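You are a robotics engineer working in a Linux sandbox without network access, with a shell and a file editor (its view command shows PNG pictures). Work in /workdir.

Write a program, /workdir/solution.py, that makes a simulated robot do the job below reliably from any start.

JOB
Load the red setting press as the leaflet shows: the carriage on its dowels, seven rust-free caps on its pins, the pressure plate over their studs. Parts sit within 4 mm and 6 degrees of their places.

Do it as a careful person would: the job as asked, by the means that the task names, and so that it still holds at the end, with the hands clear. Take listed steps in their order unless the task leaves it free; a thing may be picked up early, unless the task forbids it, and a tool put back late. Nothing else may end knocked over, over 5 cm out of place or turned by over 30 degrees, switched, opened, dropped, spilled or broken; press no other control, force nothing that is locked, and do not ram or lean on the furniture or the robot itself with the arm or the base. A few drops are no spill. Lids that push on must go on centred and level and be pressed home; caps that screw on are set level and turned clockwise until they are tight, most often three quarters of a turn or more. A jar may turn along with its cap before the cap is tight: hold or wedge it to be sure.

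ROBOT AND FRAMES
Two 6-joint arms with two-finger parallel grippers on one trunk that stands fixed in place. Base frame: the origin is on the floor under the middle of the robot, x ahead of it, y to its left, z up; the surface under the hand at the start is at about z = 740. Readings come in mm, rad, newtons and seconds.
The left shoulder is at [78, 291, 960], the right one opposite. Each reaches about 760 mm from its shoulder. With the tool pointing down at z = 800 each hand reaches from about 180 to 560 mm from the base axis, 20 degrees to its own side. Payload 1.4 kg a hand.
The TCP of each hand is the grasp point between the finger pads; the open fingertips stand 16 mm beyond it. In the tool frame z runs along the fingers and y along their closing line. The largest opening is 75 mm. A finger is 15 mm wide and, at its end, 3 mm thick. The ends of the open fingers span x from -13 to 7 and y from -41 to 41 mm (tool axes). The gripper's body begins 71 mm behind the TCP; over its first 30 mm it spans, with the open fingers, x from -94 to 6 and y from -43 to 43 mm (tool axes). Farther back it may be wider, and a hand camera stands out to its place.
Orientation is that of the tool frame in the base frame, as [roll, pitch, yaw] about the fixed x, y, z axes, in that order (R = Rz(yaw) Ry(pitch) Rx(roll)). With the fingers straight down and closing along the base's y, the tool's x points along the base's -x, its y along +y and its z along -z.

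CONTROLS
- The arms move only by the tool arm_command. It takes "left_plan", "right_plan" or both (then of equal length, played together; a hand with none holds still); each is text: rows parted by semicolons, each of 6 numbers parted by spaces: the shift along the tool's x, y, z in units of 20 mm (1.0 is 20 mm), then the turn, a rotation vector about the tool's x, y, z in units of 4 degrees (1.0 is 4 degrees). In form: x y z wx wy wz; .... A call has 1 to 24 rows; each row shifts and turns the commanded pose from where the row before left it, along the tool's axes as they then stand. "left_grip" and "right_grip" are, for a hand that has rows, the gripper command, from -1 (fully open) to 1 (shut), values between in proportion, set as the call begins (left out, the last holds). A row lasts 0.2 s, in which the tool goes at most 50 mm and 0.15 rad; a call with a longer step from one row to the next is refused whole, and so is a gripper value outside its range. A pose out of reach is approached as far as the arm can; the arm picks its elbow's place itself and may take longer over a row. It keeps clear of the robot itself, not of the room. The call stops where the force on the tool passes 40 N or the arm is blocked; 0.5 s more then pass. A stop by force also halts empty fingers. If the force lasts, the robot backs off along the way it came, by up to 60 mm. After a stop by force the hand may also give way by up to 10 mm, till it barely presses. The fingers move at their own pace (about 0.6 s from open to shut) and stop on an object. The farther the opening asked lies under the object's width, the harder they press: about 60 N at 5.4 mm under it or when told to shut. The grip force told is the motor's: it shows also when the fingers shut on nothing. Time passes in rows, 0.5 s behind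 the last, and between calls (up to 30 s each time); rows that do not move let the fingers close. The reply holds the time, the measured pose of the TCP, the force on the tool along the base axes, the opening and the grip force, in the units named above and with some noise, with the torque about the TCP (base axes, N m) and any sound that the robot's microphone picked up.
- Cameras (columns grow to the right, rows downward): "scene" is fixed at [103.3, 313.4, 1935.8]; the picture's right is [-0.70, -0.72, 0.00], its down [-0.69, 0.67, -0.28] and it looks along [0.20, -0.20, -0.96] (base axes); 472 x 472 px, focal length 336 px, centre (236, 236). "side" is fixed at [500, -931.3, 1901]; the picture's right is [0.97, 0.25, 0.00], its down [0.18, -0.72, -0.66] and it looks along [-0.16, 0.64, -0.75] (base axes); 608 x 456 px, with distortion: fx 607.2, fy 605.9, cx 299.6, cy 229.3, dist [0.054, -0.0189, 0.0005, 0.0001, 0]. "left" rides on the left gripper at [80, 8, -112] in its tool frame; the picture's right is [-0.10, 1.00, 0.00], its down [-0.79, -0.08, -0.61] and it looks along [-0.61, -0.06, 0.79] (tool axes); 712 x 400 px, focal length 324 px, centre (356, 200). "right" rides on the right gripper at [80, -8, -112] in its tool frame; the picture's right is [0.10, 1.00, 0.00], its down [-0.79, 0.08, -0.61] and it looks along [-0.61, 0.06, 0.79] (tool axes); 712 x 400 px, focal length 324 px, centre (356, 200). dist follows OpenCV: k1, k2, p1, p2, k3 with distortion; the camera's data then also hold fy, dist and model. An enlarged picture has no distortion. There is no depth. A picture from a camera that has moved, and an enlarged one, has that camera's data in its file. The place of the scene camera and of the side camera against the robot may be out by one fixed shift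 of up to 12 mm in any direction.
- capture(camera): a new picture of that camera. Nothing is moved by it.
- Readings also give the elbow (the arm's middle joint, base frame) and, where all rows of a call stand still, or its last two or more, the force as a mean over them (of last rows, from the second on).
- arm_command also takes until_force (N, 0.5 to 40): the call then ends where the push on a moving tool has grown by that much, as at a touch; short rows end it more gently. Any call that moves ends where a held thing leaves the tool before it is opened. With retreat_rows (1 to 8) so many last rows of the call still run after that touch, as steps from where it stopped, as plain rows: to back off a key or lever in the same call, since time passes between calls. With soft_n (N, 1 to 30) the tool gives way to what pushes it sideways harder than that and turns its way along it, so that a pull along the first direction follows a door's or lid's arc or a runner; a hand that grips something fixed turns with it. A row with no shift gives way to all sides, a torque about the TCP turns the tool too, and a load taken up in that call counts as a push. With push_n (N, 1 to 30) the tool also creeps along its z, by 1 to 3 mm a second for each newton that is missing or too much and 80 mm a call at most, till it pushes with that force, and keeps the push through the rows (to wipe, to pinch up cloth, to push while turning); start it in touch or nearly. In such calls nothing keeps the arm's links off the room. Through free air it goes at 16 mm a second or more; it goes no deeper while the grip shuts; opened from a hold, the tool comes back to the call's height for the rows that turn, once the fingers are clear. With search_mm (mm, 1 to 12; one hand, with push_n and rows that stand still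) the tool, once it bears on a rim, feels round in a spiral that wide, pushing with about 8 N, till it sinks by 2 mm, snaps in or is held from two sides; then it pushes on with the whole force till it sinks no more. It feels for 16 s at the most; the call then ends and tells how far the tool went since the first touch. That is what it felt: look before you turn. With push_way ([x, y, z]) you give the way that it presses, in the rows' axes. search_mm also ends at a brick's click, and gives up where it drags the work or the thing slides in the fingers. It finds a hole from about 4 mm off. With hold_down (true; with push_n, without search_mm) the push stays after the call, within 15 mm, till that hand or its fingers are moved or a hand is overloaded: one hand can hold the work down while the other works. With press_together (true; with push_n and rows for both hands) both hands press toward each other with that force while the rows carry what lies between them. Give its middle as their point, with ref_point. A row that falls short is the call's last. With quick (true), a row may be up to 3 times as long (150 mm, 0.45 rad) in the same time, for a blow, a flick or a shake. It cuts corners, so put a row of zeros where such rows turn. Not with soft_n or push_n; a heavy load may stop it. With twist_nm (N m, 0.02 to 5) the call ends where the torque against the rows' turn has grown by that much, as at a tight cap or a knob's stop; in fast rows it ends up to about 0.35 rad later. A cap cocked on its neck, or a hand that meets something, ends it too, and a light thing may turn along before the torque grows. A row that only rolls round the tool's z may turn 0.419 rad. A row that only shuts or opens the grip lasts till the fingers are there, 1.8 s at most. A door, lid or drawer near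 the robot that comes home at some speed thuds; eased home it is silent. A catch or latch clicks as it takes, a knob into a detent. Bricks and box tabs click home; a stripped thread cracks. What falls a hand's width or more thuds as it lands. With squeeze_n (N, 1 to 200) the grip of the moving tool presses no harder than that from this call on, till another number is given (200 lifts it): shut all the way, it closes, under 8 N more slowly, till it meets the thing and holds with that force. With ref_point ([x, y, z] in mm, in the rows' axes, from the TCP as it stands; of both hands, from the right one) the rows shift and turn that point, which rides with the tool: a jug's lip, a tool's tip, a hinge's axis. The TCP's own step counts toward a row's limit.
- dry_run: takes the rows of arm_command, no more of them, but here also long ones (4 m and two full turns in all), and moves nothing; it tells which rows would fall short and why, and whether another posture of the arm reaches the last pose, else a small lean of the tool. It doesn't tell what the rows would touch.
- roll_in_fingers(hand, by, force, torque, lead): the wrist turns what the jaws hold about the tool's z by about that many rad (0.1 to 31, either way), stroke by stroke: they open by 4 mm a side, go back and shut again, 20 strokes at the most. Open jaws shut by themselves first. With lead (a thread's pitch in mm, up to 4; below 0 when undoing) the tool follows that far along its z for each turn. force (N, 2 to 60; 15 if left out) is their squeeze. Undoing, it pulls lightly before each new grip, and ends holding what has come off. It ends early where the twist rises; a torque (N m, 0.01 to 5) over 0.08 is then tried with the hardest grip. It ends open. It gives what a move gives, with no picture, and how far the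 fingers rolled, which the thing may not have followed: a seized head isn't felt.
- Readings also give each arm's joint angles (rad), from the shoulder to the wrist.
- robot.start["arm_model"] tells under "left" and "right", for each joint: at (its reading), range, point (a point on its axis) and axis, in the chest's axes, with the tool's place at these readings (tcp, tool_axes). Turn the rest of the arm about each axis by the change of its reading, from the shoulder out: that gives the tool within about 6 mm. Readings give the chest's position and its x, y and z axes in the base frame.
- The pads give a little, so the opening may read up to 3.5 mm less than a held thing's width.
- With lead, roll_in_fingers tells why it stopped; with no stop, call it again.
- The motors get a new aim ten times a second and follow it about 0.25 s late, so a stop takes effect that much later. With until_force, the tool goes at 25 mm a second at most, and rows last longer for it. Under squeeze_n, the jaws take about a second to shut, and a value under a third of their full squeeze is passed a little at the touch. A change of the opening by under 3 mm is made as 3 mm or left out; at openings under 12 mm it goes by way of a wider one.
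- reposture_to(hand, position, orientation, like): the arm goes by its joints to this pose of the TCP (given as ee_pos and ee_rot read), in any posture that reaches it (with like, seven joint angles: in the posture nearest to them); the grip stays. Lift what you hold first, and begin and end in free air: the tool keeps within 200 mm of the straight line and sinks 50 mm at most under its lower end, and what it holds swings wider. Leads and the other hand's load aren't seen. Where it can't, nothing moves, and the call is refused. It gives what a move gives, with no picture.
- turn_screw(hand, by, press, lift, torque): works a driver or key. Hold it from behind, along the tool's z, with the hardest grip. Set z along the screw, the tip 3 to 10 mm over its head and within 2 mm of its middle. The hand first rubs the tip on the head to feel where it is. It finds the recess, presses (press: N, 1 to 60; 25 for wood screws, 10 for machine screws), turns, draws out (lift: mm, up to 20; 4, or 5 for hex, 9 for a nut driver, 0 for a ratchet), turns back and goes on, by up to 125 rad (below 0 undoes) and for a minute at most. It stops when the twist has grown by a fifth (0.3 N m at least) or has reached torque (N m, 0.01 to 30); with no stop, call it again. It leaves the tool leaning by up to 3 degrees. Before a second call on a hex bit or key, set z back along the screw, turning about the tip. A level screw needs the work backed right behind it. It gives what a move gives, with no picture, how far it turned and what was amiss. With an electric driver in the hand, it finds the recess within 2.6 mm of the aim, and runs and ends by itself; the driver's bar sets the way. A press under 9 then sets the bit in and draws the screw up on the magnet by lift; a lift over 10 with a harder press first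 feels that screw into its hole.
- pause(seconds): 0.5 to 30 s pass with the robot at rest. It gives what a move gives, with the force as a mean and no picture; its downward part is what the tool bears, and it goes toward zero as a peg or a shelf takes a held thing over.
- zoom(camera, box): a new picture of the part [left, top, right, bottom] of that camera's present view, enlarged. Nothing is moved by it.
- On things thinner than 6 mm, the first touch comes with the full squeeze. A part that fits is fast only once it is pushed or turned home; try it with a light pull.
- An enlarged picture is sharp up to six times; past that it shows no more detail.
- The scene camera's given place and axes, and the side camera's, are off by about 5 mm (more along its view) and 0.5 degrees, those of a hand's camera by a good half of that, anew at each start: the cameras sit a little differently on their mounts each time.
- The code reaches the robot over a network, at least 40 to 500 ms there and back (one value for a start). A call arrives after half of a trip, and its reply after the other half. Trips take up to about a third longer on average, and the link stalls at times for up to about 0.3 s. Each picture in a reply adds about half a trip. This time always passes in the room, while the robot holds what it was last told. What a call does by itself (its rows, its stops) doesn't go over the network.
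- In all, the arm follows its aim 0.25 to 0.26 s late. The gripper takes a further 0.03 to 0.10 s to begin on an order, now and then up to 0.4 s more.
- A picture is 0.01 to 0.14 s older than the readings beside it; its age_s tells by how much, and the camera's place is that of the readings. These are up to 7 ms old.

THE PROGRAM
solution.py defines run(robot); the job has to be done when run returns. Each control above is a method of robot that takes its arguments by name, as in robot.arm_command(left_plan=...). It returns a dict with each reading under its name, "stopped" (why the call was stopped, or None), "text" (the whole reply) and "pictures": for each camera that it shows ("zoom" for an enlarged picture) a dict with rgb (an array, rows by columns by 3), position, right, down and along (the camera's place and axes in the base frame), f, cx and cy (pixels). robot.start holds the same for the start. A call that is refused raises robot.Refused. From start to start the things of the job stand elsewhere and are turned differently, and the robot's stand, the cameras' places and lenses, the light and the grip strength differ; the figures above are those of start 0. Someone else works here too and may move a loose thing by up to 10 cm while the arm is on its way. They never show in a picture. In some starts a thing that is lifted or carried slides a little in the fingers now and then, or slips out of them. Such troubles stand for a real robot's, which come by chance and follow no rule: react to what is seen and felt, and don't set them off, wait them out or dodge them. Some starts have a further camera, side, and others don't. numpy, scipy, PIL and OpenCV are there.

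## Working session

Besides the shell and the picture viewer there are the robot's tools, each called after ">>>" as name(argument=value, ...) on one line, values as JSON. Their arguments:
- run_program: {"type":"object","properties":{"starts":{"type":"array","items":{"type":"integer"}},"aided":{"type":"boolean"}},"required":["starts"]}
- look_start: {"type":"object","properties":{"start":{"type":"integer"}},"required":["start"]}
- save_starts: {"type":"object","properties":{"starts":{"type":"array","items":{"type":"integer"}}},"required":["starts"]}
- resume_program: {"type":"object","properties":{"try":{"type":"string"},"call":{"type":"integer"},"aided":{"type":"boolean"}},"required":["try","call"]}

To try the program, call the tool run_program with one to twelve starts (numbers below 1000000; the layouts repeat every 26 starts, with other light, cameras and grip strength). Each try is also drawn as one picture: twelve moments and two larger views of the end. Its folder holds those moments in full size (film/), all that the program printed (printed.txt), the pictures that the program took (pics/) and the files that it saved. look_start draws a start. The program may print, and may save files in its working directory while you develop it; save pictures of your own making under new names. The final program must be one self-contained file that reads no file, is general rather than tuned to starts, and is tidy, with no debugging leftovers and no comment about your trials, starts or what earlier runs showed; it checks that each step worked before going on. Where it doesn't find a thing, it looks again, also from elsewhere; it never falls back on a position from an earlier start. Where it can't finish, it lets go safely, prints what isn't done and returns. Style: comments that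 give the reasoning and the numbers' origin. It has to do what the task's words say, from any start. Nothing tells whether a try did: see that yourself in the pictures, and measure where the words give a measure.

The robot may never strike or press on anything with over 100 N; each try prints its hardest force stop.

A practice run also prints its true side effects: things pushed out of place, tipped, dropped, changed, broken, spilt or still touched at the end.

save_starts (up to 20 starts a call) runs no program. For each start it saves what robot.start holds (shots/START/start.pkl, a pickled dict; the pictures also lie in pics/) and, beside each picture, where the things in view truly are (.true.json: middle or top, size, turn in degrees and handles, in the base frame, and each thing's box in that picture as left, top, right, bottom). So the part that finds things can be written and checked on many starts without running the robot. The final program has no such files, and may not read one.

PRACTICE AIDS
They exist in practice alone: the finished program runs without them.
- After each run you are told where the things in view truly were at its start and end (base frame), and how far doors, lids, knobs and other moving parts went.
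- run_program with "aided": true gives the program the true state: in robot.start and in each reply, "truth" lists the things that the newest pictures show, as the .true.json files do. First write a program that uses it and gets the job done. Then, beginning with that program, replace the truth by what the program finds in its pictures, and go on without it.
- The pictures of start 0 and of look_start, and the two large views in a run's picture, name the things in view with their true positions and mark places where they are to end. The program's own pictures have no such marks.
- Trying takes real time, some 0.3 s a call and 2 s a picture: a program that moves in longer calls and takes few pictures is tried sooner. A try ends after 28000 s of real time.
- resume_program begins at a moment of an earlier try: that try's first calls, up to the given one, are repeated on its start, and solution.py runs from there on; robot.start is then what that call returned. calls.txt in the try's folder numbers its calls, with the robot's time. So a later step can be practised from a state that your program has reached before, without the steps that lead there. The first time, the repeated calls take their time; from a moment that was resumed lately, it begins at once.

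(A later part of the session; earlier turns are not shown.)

```bash
cd /workdir; cat src/g_plan.py
```

```text
# ======================================================================================
# Planning: how much room a pose has, free ways between poses, and holds.
# ======================================================================================
AMPLE, TIGHT = 30.0, 1.0        # more clearance than the one makes no difference, less than the other will not do
LOOSE_TOP = TRAY_FLOOR + CAP_TOP
LIFT = 100.0                    # takes a thing's underside over all loose things


class Room:
    """Obstacles, given as (shape, pose)."""

    def __init__(self, obstacles):
        self.groups = []
        for shape, T in obstacles:
            boxes = [apply(T, solid.points) for solid in shape.solids]
            self.groups.append((inv(T), shape.solids, np.min([b.min(0) for b in boxes], 0),
                                np.max([b.max(0) for b in boxes], 0)))

    def clearance(self, balls):
        """The least distance from the obstacles for each set of balls (sets x balls x 4)."""
        return self.each(balls[..., :3].reshape(-1, 3), balls[..., 3].ravel()).reshape(balls.shape[:2]).min(1)

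    def each(self, P, r=0.0):
        least, r = np.full(len(P), AMPLE), r + np.zeros(len(P))
        close = lambda Q, reach, low, high: np.flatnonzero(
            (np.abs(Q - (low + high) / 2) < (high - low) / 2 + reach[:, None] + AMPLE).all(1))
        for back, solids, low, high in self.groups:
            i = close(P, r, low, high)
            local, reach = apply(back, P[i]), r[i]
            for solid in solids if len(i) else ():
                j = close(local, reach, solid.low, solid.high)
                least[i[j]] = np.minimum(least[i[j]], solid.distance(local[j]) - reach[j])
        return least


def placed(poses, balls):
    poses = np.asarray(poses)
    P = balls[:, :3] @ poses[:, :3, :3].transpose(0, 2, 1) + poses[:, None, :3, 3]
    return np.concatenate([P, np.broadcast_to(balls[:, 3:], (*P.shape[:2], 1))], 2)


def slack(arm, T):
    """How far (rad) the joints are from their stops, and from a straight or a tightly folded elbow.  The range
    binds the readings; the stops themselves bind the true angles, which are known to 3 degrees."""
    read, true = arm.readings_for(T), inverse(arm.hand, T)
    low, high = np.minimum(read, true - 3 * DEG), np.maximum(read, true + 3 * DEG)
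    return np.minimum(np.minimum(low - JOINT_LOW, JOINT_HIGH - high).min(-1),
                      np.minimum(read[..., 2] - FOREARM_BEND - 0.2, 2.65 - read[..., 2]))


def clearance(arm, room, poses, balls):
    """For each tool pose, the room that the arm has with these balls on its tool."""
    hand, (_, points, axes) = placed(poses, balls), forward(arm.hand, inverse(arm.hand, poses))
    # The robot keeps its hand 40 mm off the middle line of the upper arm.
    off, along = hand[..., :3] - points[:, 1:2], unit(points[:, 2:3] - points[:, 1:2])
    off -= np.clip((off * along).sum(2, keepdims=True), 0, UPPER_ARM) * along
    own = (np.linalg.norm(off, axis=2) - hand[..., 3]).min(1) - 45
    return np.minimum(own, room.clearance(np.concatenate([hand, link_balls(points, axes)], 1)))


def polar(arm, T):
    v = T[:3, 3] - ARM_BASE[arm.hand]
    azimuth = math.atan2(v[1], v[0])
    return np.array([azimuth, math.hypot(v[0], v[1]), T[2, 3]]), rot_z(-azimuth) @ T[:3, :3]


def from_polar(arm, c, R):
    x, y, _ = ARM_BASE[arm.hand]
    return pose((x + c[1] * math.cos(c[0]), y + c[1] * math.sin(c[0]), c[2]), rot_z(c[0]) @ R)


def sweep(arm, A, B):
    """Poses from A to B, 25 mm or 0.1 rad apart, on an arc about the arm's base."""
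    (a, Ra), (b, Rb) = polar(arm, A), polar(arm, B)
    swing, spin = abs(b[0] - a[0]), turn_vector(Rb @ Ra.T)
    length = math.hypot(swing * max(a[1], b[1]), *(b - a)[1:])
    n = math.ceil(max(length / 25, (np.linalg.norm(spin) + swing) / 0.1, 0.5))
    return [from_polar(arm, a + s * (b - a), turn(s * spin) @ Ra) for s in np.arange(1, n + 1) / n]


def find_way(arm, room, balls, A, B, margin=14.0):
    """Poses from A to B that keep the margin (less near an end that has less itself), or None.
    Two trees grow from the ends toward random poses till they meet; then corners are cut."""
    ends = np.array([A[:3, 3], B[:3, 3]])
    tight = clearance(arm, room, [A, B], balls) - 1.5
    stiff = min(0.03, slack(arm, A) - 0.02, slack(arm, B) - 0.02)

    def leg(start, end):
        """The free part of the sweep, and whether that is all of it."""
        poses = sweep(arm, start, end)
        away = np.linalg.norm(np.array(poses)[:, None, :3, 3] - ends, axis=2)
        free = clearance(arm, room, poses, balls) >= np.minimum(margin, (tight + 0.1 * away).min(1))
        n = np.argmin(np.r_[free & (slack(arm, poses) >= stiff), False])
        return poses[:n], n == len(poses)

    def grow(tree, T):
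        """A tree is a list of ways from its root; the one that ends nearest to T is carried on toward it."""
        way = min(tree, key=lambda w: np.linalg.norm(offset(w[-1], T) * (1, 1, 1, 150, 150, 150)))
        poses, whole = leg(way[-1], T)
        tree += [way + poses[:n] for n in {len(poses) // 2, len(poses)} if n]
        return way + poses, whole

    (a, Ra), (b, Rb) = polar(arm, A), polar(arm, B)
    random, trees, T = np.random.default_rng(0), ([[A]], [[B]]), B
    for n in range(600):
        out, _ = grow(trees[n % 2], T)
        back, met = grow(trees[1 - n % 2], out[-1])
        if met:
            way = (out + back[-2::-1])[::1 - 2 * (n % 2)]
            for _ in range(min(25, 5 * n)):
                i, j = sorted(random.integers(len(way), size=2))
                poses, whole = leg(way[i], way[j])
                if whole and len(poses) < j - i:
                    way[i + 1:j + 1] = poses
            return way[1:]
        s = random.choice([0, 1, random.random()])
        R = Ra if random.random() > s else Rb
        R = rot_z(random.random() * math.atan2(R[0, 1], R[1, 1]) + random.normal(0, 0.15)) @ R
        if not arm.load and random.random() < 0.4:
            R = R @ turn([0, random.uniform(-0.6, 0.6), 0])
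        T = from_polar(arm, a + s * (b - a) + random.random() * random.uniform((-0.4, -260, -40), (0.4, 100, 220)), R)
    return None


PINCH = np.array([-1.0, 0.0, 10.0])       # a line through this point crosses the fingertip fully at any tilt
HEADINGS = np.arange(36) * 10 * DEG
SYMMETRY = {"cap": 36, "plate": 6, "carriage": 1}       # how many of the headings' turns leave a thing the same


def crowding(room):
    """A cost for having only so many mm of room: 1 at 8 mm, 8 at 2 mm, too much under TIGHT."""
    return np.where(room < TIGHT, np.inf, np.exp((8 - np.maximum(room, 0)) / 2.9))


def pose_costs(arm, room, poses, balls, lift, leeway=0.0):
    """What each tool pose costs, from which the hand is to go straight up by lift, or which it comes down to."""
    ease = np.minimum(slack(arm, poses), slack(arm, shifted(poses, lift * UP))) + 0.03 * leeway
    least = np.where(ease > 0.01, AMPLE, 0.0)
    for rise in np.linspace(0, lift, 3):
        i = np.flatnonzero(least >= TIGHT)
        if len(i):
            least[i] = np.minimum(least[i], clearance(arm, room, shifted(poses[i], rise * UP), balls) + leeway)
    tilt = np.arctan2(-poses[:, 2, 0], -poses[:, 2, 2])        # a moderate forward tilt shows the camera the most
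    return crowding(least) + 3 * np.exp(-np.maximum(ease, 0) / 0.15) + ((tilt - 20 * DEG) / (35 * DEG)) ** 2


def end_hold(floor, R):
    """A hold on an upright round part, with the fingertips down to the height floor."""
    lowest = min((R @ (np.array([x, 0, FINGER[0, 0]]) - PINCH))[2] for x in (6, FINGER[0, 1]))
    return pose((floor - lowest) * UP - R @ PINCH, R)


def side_hold(height, depth, R):
    """A hold across a cap's side, with the fingertips' leading corner at that height and depth beyond its axis."""
    inward = unit(R[:, 2] * (1, 1, 0))
    corner = max((R @ (x, 0, FINGER[0, 0]) for x in (6, FINGER[0, 1])), key=lambda p: p @ inward)
    return pose(height * UP + depth * inward - corner, R)


class Holds:
    """All the holds of one sort on a round part: tool poses in the thing's frame, as an array by variant, tilt and
    heading.  A variant is a cost (for being less firm) and a function that makes the pose from the tool's axes."""

    def __init__(self, kind, width, opening, variants, tilts=range(-45, 91, 5)):
        self.kind, self.width, self.opening = kind, width, opening
        self.size = (len(variants), len(tilts), len(HEADINGS))
        self.poses = np.array([make(tool_axes(h, t * DEG)) for _, make in variants for t in tilts for h in HEADINGS])
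        self.cost = np.array([cost for cost, _ in variants])[:, None, None]
        self.balls = hand_balls(opening)

    def gripped(self, gap):
        """The pads give by up to 3.5 mm, and the stud has a groove."""
        return -5.5 < gap - self.width < 2.5

    def at(self, arm, room, T, lift=LIFT):
        """What each hold costs on a thing at the pose T, which the open fingers have to pass on their way down."""
        poses, own = T @ self.poses, Room([(SHAPES[self.kind], T)])
        cost = pose_costs(arm, room, poses, self.balls, lift)
        # The robot's board should not come between the hand's camera and the thing.
        cost += 3 * SHAPES["trunk"].solids[0].hides(apply(T, 30 * UP), (poses @ arm.camera.T)[:, :3, 3], 10.0)
        i = np.flatnonzero(np.isfinite(cost))
        for rise in (0, 10, 20) if len(i) and (self.kind == "carriage" or lean_of(T) > 12 * DEG) else ():
            cost[i] += crowding(own.clearance(placed(shifted(poses[i], rise * UP), self.balls)) + 2) / 6
        return cost.reshape(self.size)

    def any_turn(self, cost):
        """The costs at a place where the thing may be set down in any of its equal turns."""
        n = SYMMETRY[self.kind]
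        return np.min([np.roll(cost, k * 36 // n, -1) for k in range(n)], 0)


def end_holds(kind, width, opening, *floors):
    return Holds(kind, width, opening, [(1.5 * n, functools.partial(end_hold, z)) for n, z in enumerate(floors)])


def side_holds(cost, height, depth):
    width = 2 * math.sqrt(CAP_RADIUS ** 2 - min(depth, 0) ** 2)
    return Holds("cap", width, 47.0, [(cost, functools.partial(side_hold, height, depth))],
                 [*range(-150, -29, 6), *range(30, 151, 6)])


# A cap is held by its stud, the carriage by its centre pin, the plate by its knob.
HOLDS = {"cap": end_holds("cap", 2 * STUD_RADIUS, 24.0, CAP_SHOULDER + 1.5),
         "carriage": end_holds("carriage", 27.4, 39.0, 17.0, 25.0),
         "plate": end_holds("plate", 29.6, 44.0, 15.0, 24.0)}
# A fallen cap is also held by its side: at its middle, or near its open end if it is far off.  Where it has rolled
# against something, the fingertips stop short of its axis; at 7 mm short, a friction of 0.4 still holds it.
SIDE_HOLDS = [side_holds(*sort) for sort in ((0, CAP_MIDDLE, 10), (2, CAP_MIDDLE, 5), (4, 14, 7), (6, CAP_MIDDLE, 0),
                                             (8, 10, 2), (12, CAP_MIDDLE, -7))]
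HOOK = hand_balls(0)[hand_balls(0)[:, 2] < -10]       # the shut gripper, less the tips that go into a hole


def best_hook(arm, room, plate):
    """The roomiest tool pose with the lowest corner of the shut fingertips in a hole of the plate, and its room.
    That corner goes to 1.5 mm over the table, which leaves 5 mm of the hole's wall to pull on."""
    poses, tip = [], np.array(box_points((FINGER[0, 1], 6), (-3, 3), (16,)))
    azimuth, holes = polar(arm, plate)[0][0], apply(plate, np.c_[PINS[1:], np.full(6, 1.5)])
    for swing, tilt, roll in itertools.product(range(-60, 61, 5), range(20, 56, 2), range(-30, 31, 10)):
        R = tool_axes(azimuth + swing * DEG, tilt * DEG) @ rot_z(roll * DEG)
        corner = min(tip @ R.T, key=lambda p: p[2])
        poses += [T for T in (pose(hole - corner, R) for hole in holes) if slack(arm, T) > 0.05]
    free = [c for i in range(0, len(poses), 500) for c in clearance(arm, room, poses[i:i + 500], HOOK)]
    return max(zip(free, poses), key=lambda option: option[0], default=(-np.inf, None))


def slides(arm, room, plate, hook):
    """Straight pulls from a hook that keep arm and plate clear: the tool's last pose, and the plate's."""
    for way in ring_points((0, 0), [(1, 0)], 24):
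        middle = plate[:3, 3]
        for length in range(10, 181, 10):
            T = shifted(hook, length * way)
            tip = np.r_[apply(T, (0, 0, 16))[:2], middle[2]]
            if (tip - middle) @ way < 15:
                break                                    # that would be a push, which goes astray
            middle = tip + 50 * unit(middle - tip)       # the plate trails behind its hole
            rim = ring_points(middle, [(68 + 6, middle[2] + 10)])
            if (slack(arm, T) < 0.03 or clearance(arm, room, [T], HOOK)[0] < 0 or room.each(rim).min() < 0
                    or room.each(rim - 20 * UP).max() > 0):
                break
            if length % 30 == 0:
                yield T, pose(middle, plate[:3, :3])
```

```bash
cd /workdir; cat src/f_arm.py; cat dev/x_debug.py
```

```text
# ======================================================================================
# An arm.  Its readings are out by a few degrees in each joint; the belief holds that error as a
# lasting part and a small part (play, sag) that is forgotten as the arm moves.
# ======================================================================================
JOINT_ERROR = np.array([1.3, 1.3, 1.3, 3.0, 3.0, 3.5]) * DEG
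PLAY = np.r_[np.array([0.15, 0.2, 0.2, 0.3, 0.3, 0.3]) * DEG, 0.6, 0.6, 0.6]
OPEN = 75.0
TOUCH, PRESSING = 15.0, 22.0        # N; the joints' friction explains neither such a rise, nor such a force at rest


class Trouble(Exception):
    """A step did not go as planned; the job looks again and tries anew."""


class Arm:
    def __init__(self, robot, hand, belief):
        self.robot, self.hand, self.belief = robot, hand, belief
        self.error, self.q = np.zeros(15), None
        self.load = self.holds = None        # what it carries, and by which part
        belief.add(self, np.r_[JOINT_ERROR, PLAY])
        self.note(robot.start)
        self.aim = self.read()        # the commanded pose, which the rows move on
        self.mount = inv(self.read()) @ camera_pose(robot.start["pictures"][hand])
        self.camera = Frame(belief, self.mount, sigma(3, 3, 0.3, 0.3), self)
        self.fingers = Frame(belief, np.eye(4), sigma(0.2, 0.2, 0.1, 0.1), self)

    def note(self, reply):
        self.gap, self.force = reply[self.hand + "_finger_gap"], np.array(reply[self.hand + "_force"])
        self.reads(pose(reply[self.hand + "_ee_pos"],
                        Rotation.from_euler("xyz", reply[self.hand + "_ee_rot"]).as_matrix()))

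    def reads(self, T):
        q = inverse(self.hand, T)
        if self.q is not None:
            self.loosen(math.exp(-np.linalg.norm(q - self.q) / 0.7))
        self.q = q

    def loosen(self, keep):
        self.belief.forget(self.index[6:], PLAY, keep)
        self.error[6:] *= keep

    def doubt(self):
        self.belief.P[self.index, self.index] += np.r_[JOINT_ERROR / 3, PLAY] ** 2

    def shift(self, d):
        self.error = self.error + d

    def read(self):
        return forward(self.hand, self.q)[0]

    def joints(self):
        return self.q + self.error[:6] + self.error[6:12]

    def tool(self):
        """Where the tool truly is, as far as is known."""
        return shifted(forward(self.hand, self.joints())[0], self.error[12:])

    def links(self):
        """The arm as a shape in the base frame: bars 100 mm thick from the board to the gripper's housing."""
        T, points, _ = forward(self.hand, self.joints())
        chain = [points[0] - 50 * UP, *points[1:5], apply(T, (-TCP_ASIDE, 0, -125))]
        shape, ball = Shape(1), ring_points((0, 0), [(25, -43), (50, 0), (25, 43)], 6)
        for a, b in zip(chain, chain[1:]):
            shape.block(np.vstack([a + ball, b + ball]))
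        return shape

    def twists(self):
        _, points, axes = forward(self.hand, self.joints())
        J = np.zeros((6, len(self.belief.P)))
        J[:, self.index] = np.hstack([np.hstack([np.cross(points, axes), axes]).T] * 2 + [np.eye(6, 3)])
        return J

    def readings_for(self, T):
        """The joint readings at which the tool truly is at T."""
        return inverse(self.hand, shifted(T, -self.error[12:])) - self.error[:6] - self.error[6:12]

    def command(self, rows, **options):
        """Plays rows (shift and turn along the tool's axes); returns why it was stopped, if it was."""
        plan = "; ".join(" ".join(f"{v:.4f}" for v in np.r_[row[:3] / 20, row[3:] / (4 * DEG)]) for row in rows)
        try:
            reply = self.robot.arm_command(**{self.hand + "_plan": plan}, **options)
        except self.robot.Refused as refusal:
            raise Trouble(f"a move was refused ({refusal})") from refusal
        self.note(reply)
        stopped = reply["stopped"] or ("out of reach" if "out of reach" in reply["text"] else None)
        for row in rows:
            self.aim = self.aim @ pose(row[:3], turn(row[3:]))
        if stopped or "push_n" in options:
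            self.aim = self.read()
        return stopped

    def follow(self, path, pace=30.0, **options):
        """Goes through the true poses of path at pace mm a row; returns why it was stopped, if it was."""
        start, goals = self.read(), list(forward(self.hand, self.readings_for(path))[0])
        while goals:
            # Rows reckoned from the reading keep the command's lead, which makes up for sag.  A lead of over 20 mm
            # (40 if it is upward, as under a load) means that a joint is held, though, and would throw the hand off
            # its path once that is free; it is dropped.
            lead = offset(self.read(), self.aim)
            sag = np.linalg.norm(lead * (1, 1, 1, 250, 250, 250)) < 20 + np.clip(lead[2], 0, 20)
            at, rows = self.read() if sag else self.aim, []
            while goals and len(rows) < 22:
                d = offset(at, goals[0])
                n = math.ceil(max(np.linalg.norm(d[:3]) / pace, np.linalg.norm(d[3:]) / 0.13, 0.5))
                rows.append((d.reshape(2, 3) @ at[:3, :3]).ravel() / n)
                at = nudge(at, d / n)
                if n == 1:
                    goals.pop(0)
            stopped = self.command(rows + [np.zeros(6)] * (0 if goals else 2), **options)
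            if stopped:
                return stopped
        # Stops leave the commanded pose uncertain.  After a long move that ends clear of the joints' stops, nothing
        # is held, so the lead is reckoned afresh.
        if (np.linalg.norm((self.read() - start)[:3, 3]) > 40 and np.linalg.norm(self.force) < TOUCH
                and slack(self, self.tool()) > 0.05):
            self.aim = self.read()
        return None

    def go(self, T, within=1.0, pace=15.0, **options):
        """Goes straight to T, to within so many mm sideways and about twice that in height.  Each move
        comes to rest some 0.6 mm off by chance, so small misses are only half made up for."""
        for _ in range(10):
            d = offset(self.tool(), T)
            miss = max(np.linalg.norm(d[:2]), abs(d[2]) / 1.8, np.linalg.norm(d[3:]) / (0.7 * DEG))
            if miss < within:
                return None
            stopped = self.follow([nudge(self.tool(), d * (1.0 if miss > 2.0 else 0.6))], pace, **options)
            if stopped or np.linalg.norm(self.force) > PRESSING:
                return stopped or "it presses on something"
        return "it does not get there" if miss > within + 2 else None

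    def wait(self, **options):
        return self.command([np.zeros(6)] * 5, **options)

    def open(self, gap):
        return self.wait(**{self.hand + "_grip": 1 - gap / (OPEN / 2)})

    def picture(self):
        data = self.robot.capture(camera=self.hand)["pictures"][self.hand]
        self.reads(camera_pose(data) @ inv(self.mount))
        return Picture(data, self.camera)


def hand_balls(gap):
    """The gripper as balls (x, y, z, radius) in the tool frame; points where it has to get into gaps."""
    balls = []
    for z in (16, 11, 5, -2, -11, -20, -30, -41, -52, -64):
        x0, t = (np.interp(-z, -FINGER[:, 0], FINGER[:, i]) for i in (1, 2))
        xs = np.linspace(x0, 6, 2 + int((6 - x0) / (7 if z > -25 else 16)))
        balls += [(x, k * (gap / 2 + y), z, 0) for x in xs for y in (0, t) for k in (-1, 1)]
    balls += [(x, y, -77, 14) for x in np.linspace(-82, -6, 5) for y in (-31, -10, 10, 31)]            # body
    balls += [(x, y, z, 1) for x in np.linspace(-94, 6, 6) for y in (-43, 43) for z in (-64, -90)]
    balls += [(-44, 0, z, 32) for z in (-105, -125, -145)]                                             # housing
    balls += [(86 + 0.79 * a - 0.61 * b, y, -120 + 0.61 * a + 0.79 * b, 8)                             # camera
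              for a, y, b in box_points((-17, 17), (-17, 17), (-7, 7))]
    return np.array(balls + [(87, 0, -118, 25), (50, 0, -118, 14), (20, 0, -118, 14)])                 # its bracket


def link_balls(points, axes):
    """Forearm, wrist and their motors as balls, about 5 mm fatter than they are, for an array of postures."""
    _, _, elbow, wrist, knuckle, _ = np.moveaxis(points, 1, 0)
    centres = [elbow + s * (wrist - elbow) for s in np.linspace(0, 1, 7)]
    centres += [(wrist + knuckle) / 2] + [knuckle + s * axes[:, 4] for s in (0, 22, 44)]
    return np.dstack([np.stack(centres, 1), np.tile([55] + [48] * 6 + [46, 39, 39, 39], (len(points), 1))])


def thing_balls(shape):
    points = np.vstack([solid.points for solid in shape.solids] + [shape.points[::4]])
    return np.c_[points, np.zeros(len(points))]

# ---- debug layer
import pickle,time,traceback,sys
np.set_printoptions(precision=1,suppress=True,linewidth=200)
LOG=open('log.txt','w');DBG=dict(ba=[],n=0,calls=0,truth=None,clock=0,pics=[])
def log(*a): print(f"[{DBG['calls']}]",*a,file=LOG,flush=True)
def nm(t): return (t.colour() or t.kind)[:5]+str(int(t.index[0])//6)
def _wrap(cls,name,before=None,after=None):
    f=getattr(cls,name)
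    def g(self,*a,**k):
        if before: before(self,*a,**k)
        r=f(self,*a,**k)
        if after: after(self,r,*a,**k)
        return r
    setattr(cls,name,g)
_fit=fit;FITS=[]
def fit(picture,shape,X,spread,blockers,hints=()):
    o=_fit(picture,shape,X,spread,blockers,hints);FITS.append((shape,o,X));return o
def _obs(self,r,picture):
    seen=r;missed=[t for t in DBG["before"] if t not in self.things];DBG['n']+=1
    cam=picture.camera.arm.hand if picture.camera.arm else 'fixed'
    bad=[(o,sh) for sh,o,X in FITS if o and not any(t.shape is sh and np.linalg.norm((k.X-X)[:3,3])<25 for t,k in seen.items())]
    if cam!='fixed' or missed:
        log(f"  pic{DBG['n']} {cam}",' '.join(f"{nm(t)}:{o.score:.2f}/{o.share:.1f}/{o.surprise:.0f}" for t,o in seen.items()),'| no:',' '.join(f"{[k for k,v in SHAPES.items() if v is sh][0][:3]}:{o.score:.2f}/{o.share:.1f}/{o.surprise:.0f}" for o,sh in bad),'MISSED' if missed else '',*map(nm,missed))
    DBG['pics'].append((DBG['n'],cam,cv2.imencode('.jpg',picture.rgb[...,::-1],[1,93])[1],[o.u.astype(np.float32) for o in seen.values()],[o.u.astype(np.float32) for o,_ in bad]))
    DBG.setdefault('ba',[]).append((DBG['n'],picture.f,picture.centre,picture.camera.world(),[(t.kind,t.colour(),bool(t.arm),t.seated,o.X,o.score) for t,o in seen.items()],[(a.hand,a.tool(),a.gap) for a in self.arms],[(t.kind,t.world()) for t in self.things]))
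_wrap(World,'observe',lambda s,*a:(FITS.clear(),DBG.update(before=list(s.things))),_obs)
def rel(w,t): X=inv(w.press.world())@t.world(); return f"{X[:3,3]} yaw {yaw_of(X)/DEG:.1f} lean {lean_of(X)/DEG:.1f}"
_wrap(World,'add',None,lambda s,t,*a,**k:s.press and log('  found',nm(t),f'{t.score:.2f}',rel(s,t)))
def _cmd(self,r,rows,**o):
    ld=offset(self.read(),self.aim);n=np.linalg.norm(ld*(1,1,1,250,250,250));DBG.setdefault('lead',[]).append(n)
    if n>16: log('    LEAD',ld[:3],ld[3:]/DEG,self.q/DEG)
    if r or any('grip' in k for k in o) or np.abs(self.force).max()>9: log(f"    {self.hand} rows {len(rows)} {o} F {self.force} gap {self.gap}",r or '')
_wrap(Arm,'command',None,_cmd)
def _go(self,r,T,*a,**k):
    d=offset(self.tool(),T)
    if r or np.linalg.norm(d[:2])>1.2*k.get('within',1): log('    go left',d[:3],d[3:]/DEG,'F',self.force)
_wrap(Arm,'go',None,_go)
def tru(t):
    if not DBG['truth']: return ''
    x=min(DBG['truth'],key=lambda x:np.linalg.norm(t.middle()-x['centre']));return f"TRUE {x['name'][:6]} {x['centre']} y{x['yaw']} t{x['tilt']}"
def hd(T): return f"tilt {math.degrees(math.atan2(-T[2,0],-T[2,2])):.0f} head {math.degrees(math.atan2(-T[0,1],T[1,1])):.0f}"
def _plan(s,r,t,seat,*a): log('plan',nm(t),rel(s.world,t),f'cost {r[0]:.1f}',*([r.arm.hand,(f'SIDE{SIDE_HOLDS.index(r.holds)}' if r.holds in SIDE_HOLDS else ''),hd(t.world()@r.hold),'direct' if r.goal is seat else f'relay {r.goal.T[:2,3]} lean {lean_of(r.goal.T)/DEG:.0f}'] if r.arm else []))
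_wrap(Job,'plan',None,_plan)
def _cl(s,r,a):
    d=offset(DBG['held'],a.load.T)
    if np.linalg.norm(d[:3]+np.cross(d[3:],PINCH-a.load.T[:3,3]))>1.5 or np.linalg.norm(d[3:])>2*DEG: log('  SLID',nm(a.load),d[:3]+np.cross(d[3:],PINCH-a.load.T[:3,3]),d[3:]/DEG,'gap',a.gap)
_wrap(Job,'check_load',lambda s,a:DBG.update(held=a.load.T),_cl)
_wrap(Job,'take',lambda s,a,t,*x:log('take',nm(t)))
_wrap(Job,'draw_near',lambda s,t:log('DRAW',nm(t)))
_wrap(Job,'lower',None,lambda s,r,*a:r or log('CAUGHT'))
def _sd(s,a,seat,*x): DBG['t']=a.load;log('set_down',nm(a.load))
def _sd2(s,r,a,seat,*x):
    X=inv(seat.world())@DBG['t'].world();log('  set',X[:3,3],f"yaw {yaw_of(X)/DEG:.1f} lean {lean_of(X)/DEG:.1f}",hd(a.tool()))
_wrap(Job,'set_down',_sd,_sd2)
_wrap(Scout,'inspect',None,lambda s,r,a,t,*x:log('inspected',nm(t),r,rel(s.world,t),tru(t)))
_ti=Trouble.__init__
def state(w): return dict(things=[(t.kind,t.T,t.arm and t.arm.hand,t.seated,t.votes,t.score) for t in w.things],arms=[(a.q,a.error,a.gap,a.camera.T) for a in w.arms],cams={k:c.T for k,c in w.cameras.items()},way=DBG.get('way'))
_fw=find_way
def find_way(arm,room,balls,A,B,*a,**k): DBG['way']=(arm.hand,balls,A,B);return _fw(arm,room,balls,A,B,*a,**k)
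_wrap(World,'__init__',lambda s,*a:DBG.update(w=s))
def _t(self,*a): log('TROUBLE',*a);pickle.dump(state(DBG['w']),open(f"state{DBG['calls']}.pkl",'wb'));_ti(self,*a)
Trouble.__init__=_t
_run=run
class Spy:
    def __init__(s,r): s.r=r;s.start=r.start;s.Refused=r.Refused
    def __getattr__(s,n):
        f=getattr(s.r,n)
        def g(**k):
            DBG['calls']+=1;r=f(**k)
            if n=='arm_command' and 'sound' in r['text'].lower(): log('    SOUND',[l for l in r['text'].split('\n') if 'sound' in l.lower()])
            if 'truth' in r and r['truth']: DBG['truth']=r['truth']
            return r
        return g
def run(robot):
    t=time.time()
    try: _run(Spy(robot))
    except Exception: tb=traceback.format_exc();log(tb);print(tb[-400:])
    pickle.dump(DBG['pics'],open('pics.pkl','wb'));pickle.dump(DBG['ba'],open('ba.pkl','wb'));log('lead pct',np.percentile(DBG.get('lead',[0]),[50,90,99,100]));import resource;print('MB',resource.getrusage(0).ru_maxrss//1024,'real',round(time.time()-t),'cpu',round(time.process_time()))
_wrap(World,'sight_press',lambda s,p:FITS.clear(),lambda s,r,p:log('sight',r,[round(o.score,2) for _,o,_ in FITS if o],FITS[-1][1] and round(FITS[-1][1].share,2)))
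_wrap(Arm,'doubt',lambda s:log('DOUBT ARM'))
```

```bash
cd /workdir; cat src/h_world.py
```

```text
# ======================================================================================
# The world: what is known of the things, and how it is brought up to date from pictures.
# ======================================================================================
def turned(degrees, T=np.eye(4)):
    return [flat(0, 0, 0, a * DEG) @ T for a in degrees]


def tipped(degrees, step):
    """A cap that leans by so much, resting on the origin, toward every step degrees."""
    R = turn([0, degrees * DEG, 0])
    points = thing_balls(SHAPES["cap"])[:, :3] @ R.T
    return turned(range(0, 360, step), pose(-points[points[:, 2] < points[:, 2].min() + 0.5].mean(0), R))


# A right fit has 0.65 to 0.9 of its outline on edges (bright caps on the grey table least), a wrong one under 0.5.
# The tray's ribs, though, can pass for nearly 0.8 of the tray's rim, or of a cap that is free to lie in any way.
ABSENT, MATCH, LIKELY, SURE, CERTAIN = 0.5, 0.56, 0.62, 0.73, 0.8
# For each kind, largest first: how many there are, its least half width, the search's step and stances, and the
# score that finds one.
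Kind = collections.namedtuple("Kind", "count half step stances score")
KINDS = {"tray": Kind(1, 68.0, 8.0, turned(range(0, 180, 6)), CERTAIN),
         "carriage": Kind(1, 68.0, 6.0, turned(np.arange(0, 60, 7.5)), SURE),
         "plate": Kind(1, 68.0, 6.0, turned(range(0, 60, 10)), SURE),
         "cap": Kind(8, CAP_RADIUS, 3.0, turned([0]), LIKELY)}
# A cap that has slipped out may lie on the table, rest on or against something, or stick in a cell of the tray.
LYING = tipped(90, 10)
LEANING = tipped(22, 45) + tipped(45, 24) + tipped(68, 15)
PROPPED = turned([0]) + LEANING + tipped(90, 12) + tipped(110, 15)
STUCK = LEANING + tipped(120, 15) + tipped(138, 20) + tipped(158, 40) + tipped(180, 360)
END_FOR_END = pose(2 * CAP_MIDDLE * UP, turn([math.pi, 0, 0]))        # the coarse search may mistake a cap's ends


class Thing(Frame):
    def __init__(self, belief, kind, T):
        super().__init__(belief, T, np.zeros(6))
        self.kind, self.shape, self.balls = kind, SHAPES[kind], thing_balls(SHAPES[kind])
        self.seated = self.missed = self.set_aside = False
        self.score, self.votes = 0.0, {}        # its best fit, and the colours that it has shown

    def points(self):
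        return apply(self.world(), self.balls[:, :3])

    def middle(self):
        points = self.points()
        return (points.min(0) + points.max(0)) / 2

    def colour(self):
        return max(self.votes, key=self.votes.get, default=None)

    def fallen(self):
        return self.kind == "cap" and lean_of(self.world()) > 12 * DEG

    def spread(self, shift, yaw, height=0.4, lean=0.1):
        """Standard deviations for a thing that rests on something level; a standing cap has no yaw."""
        if self.fallen():
            return sigma(shift, max(height, shift / 3), max(lean, yaw / 2), yaw)
        return sigma(shift, height, lean, 0 if self.kind == "cap" else yaw)

    def doubt(self, spread):
        self.belief.P[self.index, self.index] += np.square(spread)


def cap_colour(picture, X, blockers):
    """The colour of a cap's side, and how many pixels' worth of it shows."""
    profile = [(18.6, 18), (18.6, 28), (18.6, 38), (18.6, 48), (17.3, 55), (13.5, 60.6)]
    P = ring_points((0, 0), profile, 24)
    normals = unit(P - np.minimum(P[:, 2:], 47) * UP) @ X[:3, :3].T
    Q = apply(X, P)
    Q = Q[((unit(Q) * normals).sum(1) < -0.3) & picture.shows(Q) & unhidden(Q, blockers)]
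    if len(Q) < 8:
        return None, 0
    u = picture.pixels(Q).astype(int)
    r, g, b = np.median(picture.image[u[:, 1], u[:, 0]], 0) + 1
    # The black tray has a green of up to 70.  A bright cap has 65 or more even in the shade, and 115 on its side.
    if g < 55 + 35 * math.sin(lean_of(picture.camera.world() @ X)) and 0.95 < b / g < 1.4:
        return None, 0
    # Blue to green is about 1.8 for blue caps, 1.0 for bright ones and 0.75 for the others, which are darker too.
    # Red to green is 1.7 for rust and 1.0 for olive; it is asked last, as bright caps mirror the press.
    colour = "blue" if b > 1.4 * g else "bright" if b / g + g / 400 > 1.1 else "rusty" if r > 1.36 * g else "olive"
    return colour, len(Q) * picture.f / X[2, 3]


class World:
    def __init__(self, robot):
        self.robot, self.belief, self.things, self.press = robot, Belief(), [], None
        self.lost = []                                                # what has vanished, and from where
        self.may_lie = set()                                          # the colours of caps that may have fallen
        self.ghosts = []                                              # the axes of fallen caps that were not there
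        self.arms = [Arm(robot, hand, self.belief) for hand in HANDS]
        self.probe = Frame(self.belief, np.eye(4), np.zeros(6))       # stands in for a thing that is sought
        self.cameras = {name: Frame(self.belief, camera_pose(data), sigma(9, 12, 0.6, 0.6))
                        for name, data in robot.start["pictures"].items() if name not in HANDS}

    def capture(self, name):
        return Picture(self.robot.capture(camera=name)["pictures"][name], self.cameras[name])

    def zoom(self, name, point, span):
        """An enlarged picture of a fixed camera, about span mm high, round a point."""
        data, camera = self.robot.start["pictures"][name], self.cameras[name]
        Q, size = apply(inv(camera.world()), point), np.array(data["rgb"].shape[1::-1])
        half = size / 2 * np.clip(span * data["f"] / Q[2] / size[1], 0.1, 1)
        middle = np.clip((data["cx"], data["cy"]) + data["f"] * Q[:2] / Q[2], half, size - half)
        box = [int(v) for v in np.r_[middle - half, middle + half]]
        return Picture(self.robot.zoom(camera=name, box=box)["pictures"]["zoom"], camera)

    def blockers(self, C, but=None, arms=True):
        """All that may hide something from a camera at the pose C."""
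        view = inv(C)
        found = [(t.shape, view @ t.world(), 1.0) for t in self.things if t is not but]
        # No picture measures the trunk, so a camera's place against it may be out by a centimetre.
        found += [(SHAPES["bench"], view @ self.press.world(), -2.0), (SHAPES["trunk"], view, 10.0)]
        for arm in self.arms if arms else ():
            found += [(gripper_shape(round(arm.gap)), view @ arm.tool(), 2.5), (arm.links(), view, 0.0)]
        return found

    def try_at(self, picture, kind, T, spread, blockers):
        self.probe.put(T, spread)
        return fit(picture, SHAPES[kind], *self.belief.predict(picture.camera, self.probe), blockers)

    def add(self, kind, T, spread, picture, outline, blockers):
        """A new thing that rests as T does, as far as spread says, but at the place and yaw of an outline."""
        d = offset(T, picture.camera.world() @ outline.X)
        thing = Thing(self.belief, kind, nudge(T, d * (spread > sigma(0, 2, 1, 0))))
        thing.doubt(spread)
        self.accept(picture, thing, outline, blockers)
        self.things.append(thing)
        return thing

    def find_press(self, whole, name=None):
        """The press is the largest red thing whose edges fit; name is that of a camera that can enlarge it."""
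        r, g, b = whole.image.transpose(2, 0, 1)
        red = (r > 1.3 * np.maximum(g, b) + 10) & (g - b < 0.25 * (r - g))        # pale red too, but no orange
        red = cv2.morphologyEx(red.astype(np.uint8), cv2.MORPH_CLOSE, np.ones((5, 5)))
        _, _, stats, middles = cv2.connectedComponentsWithStats(red)
        C, steps = whole.camera.world(), np.arange(-120, 121, 6.0)
        for i in 1 + np.argsort(-stats[1:, cv2.CC_STAT_AREA])[:3]:
            # The red's middle lies about 130 mm behind the press's origin, and as high over it.
            ray = C[:3, :3] @ np.r_[(middles[i] - whole.centre) / whole.f, 1]
            point = C[:3, 3] + ray * (TABLE + 130 - C[2, 3]) / min(ray[2], -0.2)
            picture = self.zoom(name, point, 800) if name else whole
            around, guesses = np.array([(point[0] + x, point[1] + y, TABLE) for x in steps for y in steps]), []
            for stance in turned(range(-90, 91, 5)):       # it opens toward the robot
                guesses += scan(picture, SHAPES["press"], around - 130 * stance[:3, 0], 6, [stance], 1)
            fits = [(self.try_at(picture, "press", T, sigma(6, 1, 0.2, 2.5), []), T)
                    for _, T in sorted(guesses, key=lambda guess: -guess[0])[:4]]
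            best, T = max(fits, key=lambda f: f[0].score if f[0] else 0, default=(None, None))
            if best and best.score > LIKELY and best.share > 0.25:
                self.press = self.add("press", T, sigma(30, 0, 0, 10), picture, best, [])
                return True
        return False

    def sight_press(self, picture):
        """Measures the press with a camera whose pose is only roughly known; False if it does not show plainly.
        Its many parallel edges can catch a wide search one edge off, so the best of ten scattered ones is taken."""
        camera, shape = picture.camera, self.press.shape
        (X, known), blockers = self.belief.predict(camera, self.press), self.blockers(camera.world(), self.press)
        fits = [fit(picture, shape, nudge(X, d), known, blockers)
                for d in np.random.default_rng(0).multivariate_normal(np.zeros(6), known, 9)]
        best = fit(picture, shape, X, known, blockers, [outline.X for outline in fits if outline])
        plain = bool(best and best.score > SURE and best.share > 0.2)
        if plain:
            self.belief.measure(camera, self.press, best)
        return plain

    def uncovered(self, places):
        """Those places that neither the leaflet, whose drawings look like caps, nor the bench's other things cover."""
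        return places[Room([(SHAPES["bench"], self.press.world())]).each(places + 20 * UP) > 15]

    def table(self, step):
        grid = np.stack(np.meshgrid(np.arange(-222, 400, step), np.arange(-540, 645, step), [0.0]), -1).reshape(-1, 3)
        return self.uncovered(apply(self.press.world(), grid))

    def free(self, kind, places):
        """Those places (raised to the tray's floor for a cap in it) where the known things leave this kind room."""
        places, others = places.copy(), []
        for thing in self.things:
            if {thing.kind, kind} != {"tray", "cap"}:
                others += [] if thing.arm else [(thing.shape, thing.world())]
            elif kind == "cap":
                inside = (np.abs(apply(inv(thing.world()), places)[:, :2]) < TRAY_HALF).all(1)
                places[inside, 2] = TABLE + TRAY_FLOOR
        return places[Room(others).each(places + 4 * UP, 0.6 * KINDS[kind].half) > 0]

    def floors(self, places):
        """The places, raised onto what is low enough to fall on: the tray, the press's floor, the carriage."""
        room = Room([(t.shape, t.world()) for t in self.things if not t.arm])
        for _ in range(11):
            places = places + 4 * (room.each(places + 2 * UP) < 0)[:, None] * UP
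        return places[room.each(places + 2 * UP) >= 0]

    def tiles(self, name, places, span=430.0):
        """Enlarged pictures of a fixed camera that together show all these places."""
        view = inv(self.cameras[name].world())
        Q = apply(view, places)
        u, step = Q[:, :2] / Q[:, 2:], 0.68 * span / np.median(Q[:, 2])
        count = np.ceil(np.ptp(u, axis=0) / step + 1e-6)
        cell = np.minimum((u - u.min(0)) / (np.ptp(u, axis=0) + 1e-6) * count, count - 1).astype(int)
        for c in np.unique(cell, axis=0):
            mine = (cell == c).all(1)
            middle = np.r_[(u[mine].min(0) + u[mine].max(0)) / 2, 1] * Q[mine, 2].mean()
            yield self.zoom(name, apply(inv(view), middle) + 25 * UP, span)

    def accept(self, picture, thing, outline, blockers):
        self.belief.measure(picture.camera, thing, outline)
        thing.score, thing.missed = max(thing.score, outline.score), False
        if thing.kind == "cap" and not (thing.arm or thing.seated):
            colour, weight = cap_colour(picture, outline.X, blockers)
            if colour:
                thing.votes[colour] = thing.votes.get(colour, 0) + weight

    def match(self, picture, thing, blockers):
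        """A known thing's best outline, and the spread by which it must have moved to be there (or None).
        The wide search is for what may have slid in the fingers, or come to rest askew on its seat."""
        X, known = self.belief.predict(picture.camera, thing)
        if thing is self.press:
            return fit(picture, thing.shape, X, known, blockers), None
        axes = np.kron(np.eye(2), (inv(thing.arm.tool()) @ picture.camera.world() if thing.arm
                                   else picture.camera.world())[:3, :3])
        widened = lambda spread: known + axes.T @ np.diag(spread ** 2) @ axes
        moved = sigma(2, 2, 2, 2) if thing.arm else thing.spread(3, 2)
        best = fit(picture, thing.shape, X, widened(moved / 2), blockers)
        if best and (thing.arm and best.merit < 0.9 * thing.score or thing.seated and best.score < MATCH):
            wide = sigma(7, 7, 7, 7) if thing.arm else thing.spread(3, 3, 6, 5)
            other = fit(picture, thing.shape, X, widened(wide), blockers, [best.X])
            if other and other.merit > best.merit + 0.07:
                best, moved = other, wide
        d = offset(X, best.X) if best else np.zeros(6)
        return best, moved if d @ np.linalg.solve(known, d) > 20 else None

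    def observe(self, picture):
        """Measures the known things in a picture and returns the outlines of those that were seen.
        A loose thing that should have shown plainly, but does not, is forgotten."""
        seen, camera = {}, picture.camera
        # What the hand holds comes first as it hides the rest, then the large things, which tell the camera's pose.
        for thing in sorted(self.things, key=lambda t: (not t.arm, -len(t.shape.points))):
            if thing.kind == "tray" and camera.arm:
                continue        # from close by, its ribs pass for its rim
            blockers = self.blockers(camera.world(), thing)
            outline, moved = self.match(picture, thing, blockers)
            if thing is self.press and camera.arm and outline and outline.score > CERTAIN and outline.surprise >= 30:
                camera.arm.doubt()        # the press is bolted down, so it is the arm that is not as believed
                outline, moved = self.match(picture, thing, blockers)
            if outline and outline.score > MATCH and outline.surprise < 30 and outline.share > 0.12:
                if moved is not None:
                    thing.doubt(moved)
                self.accept(picture, thing, outline, blockers)
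                seen[thing] = outline
            elif outline and outline.score < ABSENT and outline.share > 0.5:
                thing.missed = True
                if not (thing is self.press or thing.seated or thing.arm):
                    self.forget(thing)
        return seen

    def forget(self, thing):
        self.things.remove(thing)
        if thing.score > SURE:
            self.may_lie.add(thing.colour())
        if thing.fallen() and not thing.arm:
            self.ghosts.append(apply(thing.world(), np.outer((0, CAP_MIDDLE, CAP_TOP), UP)))
        self.lost.append((thing.kind, thing.colour(), np.r_[thing.middle()[:2], TABLE]))

    def lacks(self, kind):
        return sum(t.kind == kind and t.score > LIKELY and not t.set_aside for t in self.things) < KINDS[kind].count

    def loose(self, kind, colour):
        return [t for t in self.things if t.kind == kind and t.colour() == colour and not (t.seated or t.set_aside)]

    def in_view(self, picture, step):
        """The places on the table that a picture shows; those of a hand's camera only up to 480 mm away."""
        places = self.table(step)
        Q = apply(inv(picture.camera.world()), places)
        return places[picture.shows(Q, 0) & (Q[:, 2] < (480 if picture.camera.arm else np.inf))]

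    def unhidden(self, picture, places, height):
        C = picture.camera.world()
        return places[unhidden(apply(inv(C), places + height * UP), self.blockers(C))]

    def discover(self, picture, kind):
        """Adds the standing things of a kind that a picture shows and that are not known yet."""
        count, _, step, stances, least = KINDS[kind]
        places = self.free(kind, self.in_view(picture, step))
        if kind == "cap":
            places = self.unhidden(picture, places, 55)
        spread = sigma(step, 0.5, 0.1, 0 if kind == "cap" else 3)
        for _, T in scan(picture, SHAPES[kind], places, step, stances, 2 + count):
            blockers = self.blockers(picture.camera.world())
            # The carriage's pins look the same every 60 degrees; only its rim tells how it is turned.
            fits = [(self.try_at(picture, kind, T @ Z, spread, blockers), T @ Z)
                    for Z in turned(range(0, 360, 60) if kind == "carriage" else [0])]
            best, T = max(fits, key=lambda f: f[0].score if f[0] else 0)
            if best and best.score > least and best.share > (0.4 if kind == "tray" else 0.55):
                place = np.r_[(picture.camera.world() @ best.X)[:2, 3], TABLE]
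                if len(self.free(kind, self.uncovered(place[None]))):
                    self.add(kind, T, spread * (4, 4, 1, 1, 1, 3), picture, best, blockers)
                    if count == 1:
                        return

    def fallen_caps(self, picture, colour):
        """Matches for such a cap that lies on the table, leans on something, or rests on top of something.
        Each is a merit and what add takes.  A pose that has proved false before gives way to others."""
        C, others = picture.camera.world(), Room([(t.shape, t.world()) for t in self.things if not t.arm])
        places, blockers = self.unhidden(picture, self.floors(self.in_view(picture, 4.0)), 25), self.blockers(C)
        low, near = places[:, 2] < TABLE + 1, others.each(places + 10 * UP, 40) < 0
        cells = self.free("cap", places * (1, 1, 0) + TABLE * UP)
        tight, free = sigma(4, 0.5, 0.3, 6), sigma(4, 6, 7, 6)
        for where, stances, spread, tries, least in ((places[low], LYING, tight, 4, LIKELY),
                                                     (places[low & near], PROPPED, free, 3, SURE),
                                                     (places[~low], PROPPED, free, 10, CERTAIN),
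                                                     (cells[cells[:, 2] > TABLE], STUCK, free, 6, CERTAIN)):
            guesses = [T for _, T in scan(picture, SHAPES["cap"], where, 4.0, stances, tries)]
            for T in guesses + [T @ END_FOR_END for T in guesses if stances is LYING]:
                outline = self.try_at(picture, "cap", T, spread, blockers)
                if not outline or outline.share < 0.55 or cap_colour(picture, outline.X, blockers)[0] != colour:
                    continue
                axis = apply(C @ outline.X, np.outer((0, CAP_MIDDLE, CAP_TOP), UP))
                score = outline.score - 0.04 * sum(np.linalg.norm(axis - ghost, axis=1).max() < 10
                                                   for ghost in self.ghosts)
                touches = others.each(apply(C @ outline.X, thing_balls(SHAPES["cap"])[:, :3])).min() < 5
                if score > least and others.each(axis)[1] > 6 and (touches or stances is LYING):
                    yield score - least / 2, (T, spread * (4, 4, 1, 1, 1, 3), picture, outline, blockers)

    def seek(self, pictures, wanted=None):
        """Seeks the kinds that are not all known.  A wanted cap (kind, colour) is also sought on its side, but only
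        if it may have fallen, since so free a search makes false finds."""
        cap_wanted = lambda: wanted and wanted[0] == "cap" and (self.lacks("cap") or not self.loose(*wanted))
        for kind, picture in itertools.product(KINDS, pictures):
            if (self.lacks(kind) or kind == "cap" and cap_wanted()) and not (kind == "tray" and picture.camera.arm):
                self.discover(picture, kind)
        matches = [match for picture in pictures if cap_wanted() and wanted[1] in self.may_lie
                   for match in self.fallen_caps(picture, wanted[1])]
        if matches:
            self.add("cap", *max(matches, key=lambda match: match[0])[1])

    def survey(self, name, wanted=None):
        """Looks over the whole table with a fixed camera."""
        self.observe(self.zoom(name, self.press.middle(), 600))
        pictures = list(self.tiles(name, self.table(20.0)))
        for picture in pictures:
            self.observe(picture)
        self.seek(pictures, wanted)

    def room(self, arm, but=None, cover=False):
        """The obstacles for an arm; with cover, also all the room that a loose thing could have been moved to."""
        extra, k = Shape(1), -np.sign(ARM_BASE[arm.hand][1])
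        extra.block(box_points((-350, 125), (k * 235, k * 700), (870, 1300)))        # the other arm, parked
        extra.block(box_points((-118, 176), (-452, 452), (782, 888)))                # the robot keeps off its board
        obstacles = [(t.shape, t.world()) for t in self.things if t is not but and not t.arm]
        if cover:
            extra.block(apply(self.press.world(), box_points((-228, 468), (-548, 652), (0, LOOSE_TOP))))
        return Room(obstacles + [(SHAPES["bench"], self.press.world()), (SHAPES["trunk"], np.eye(4)),
                                 (extra, np.eye(4))])
```

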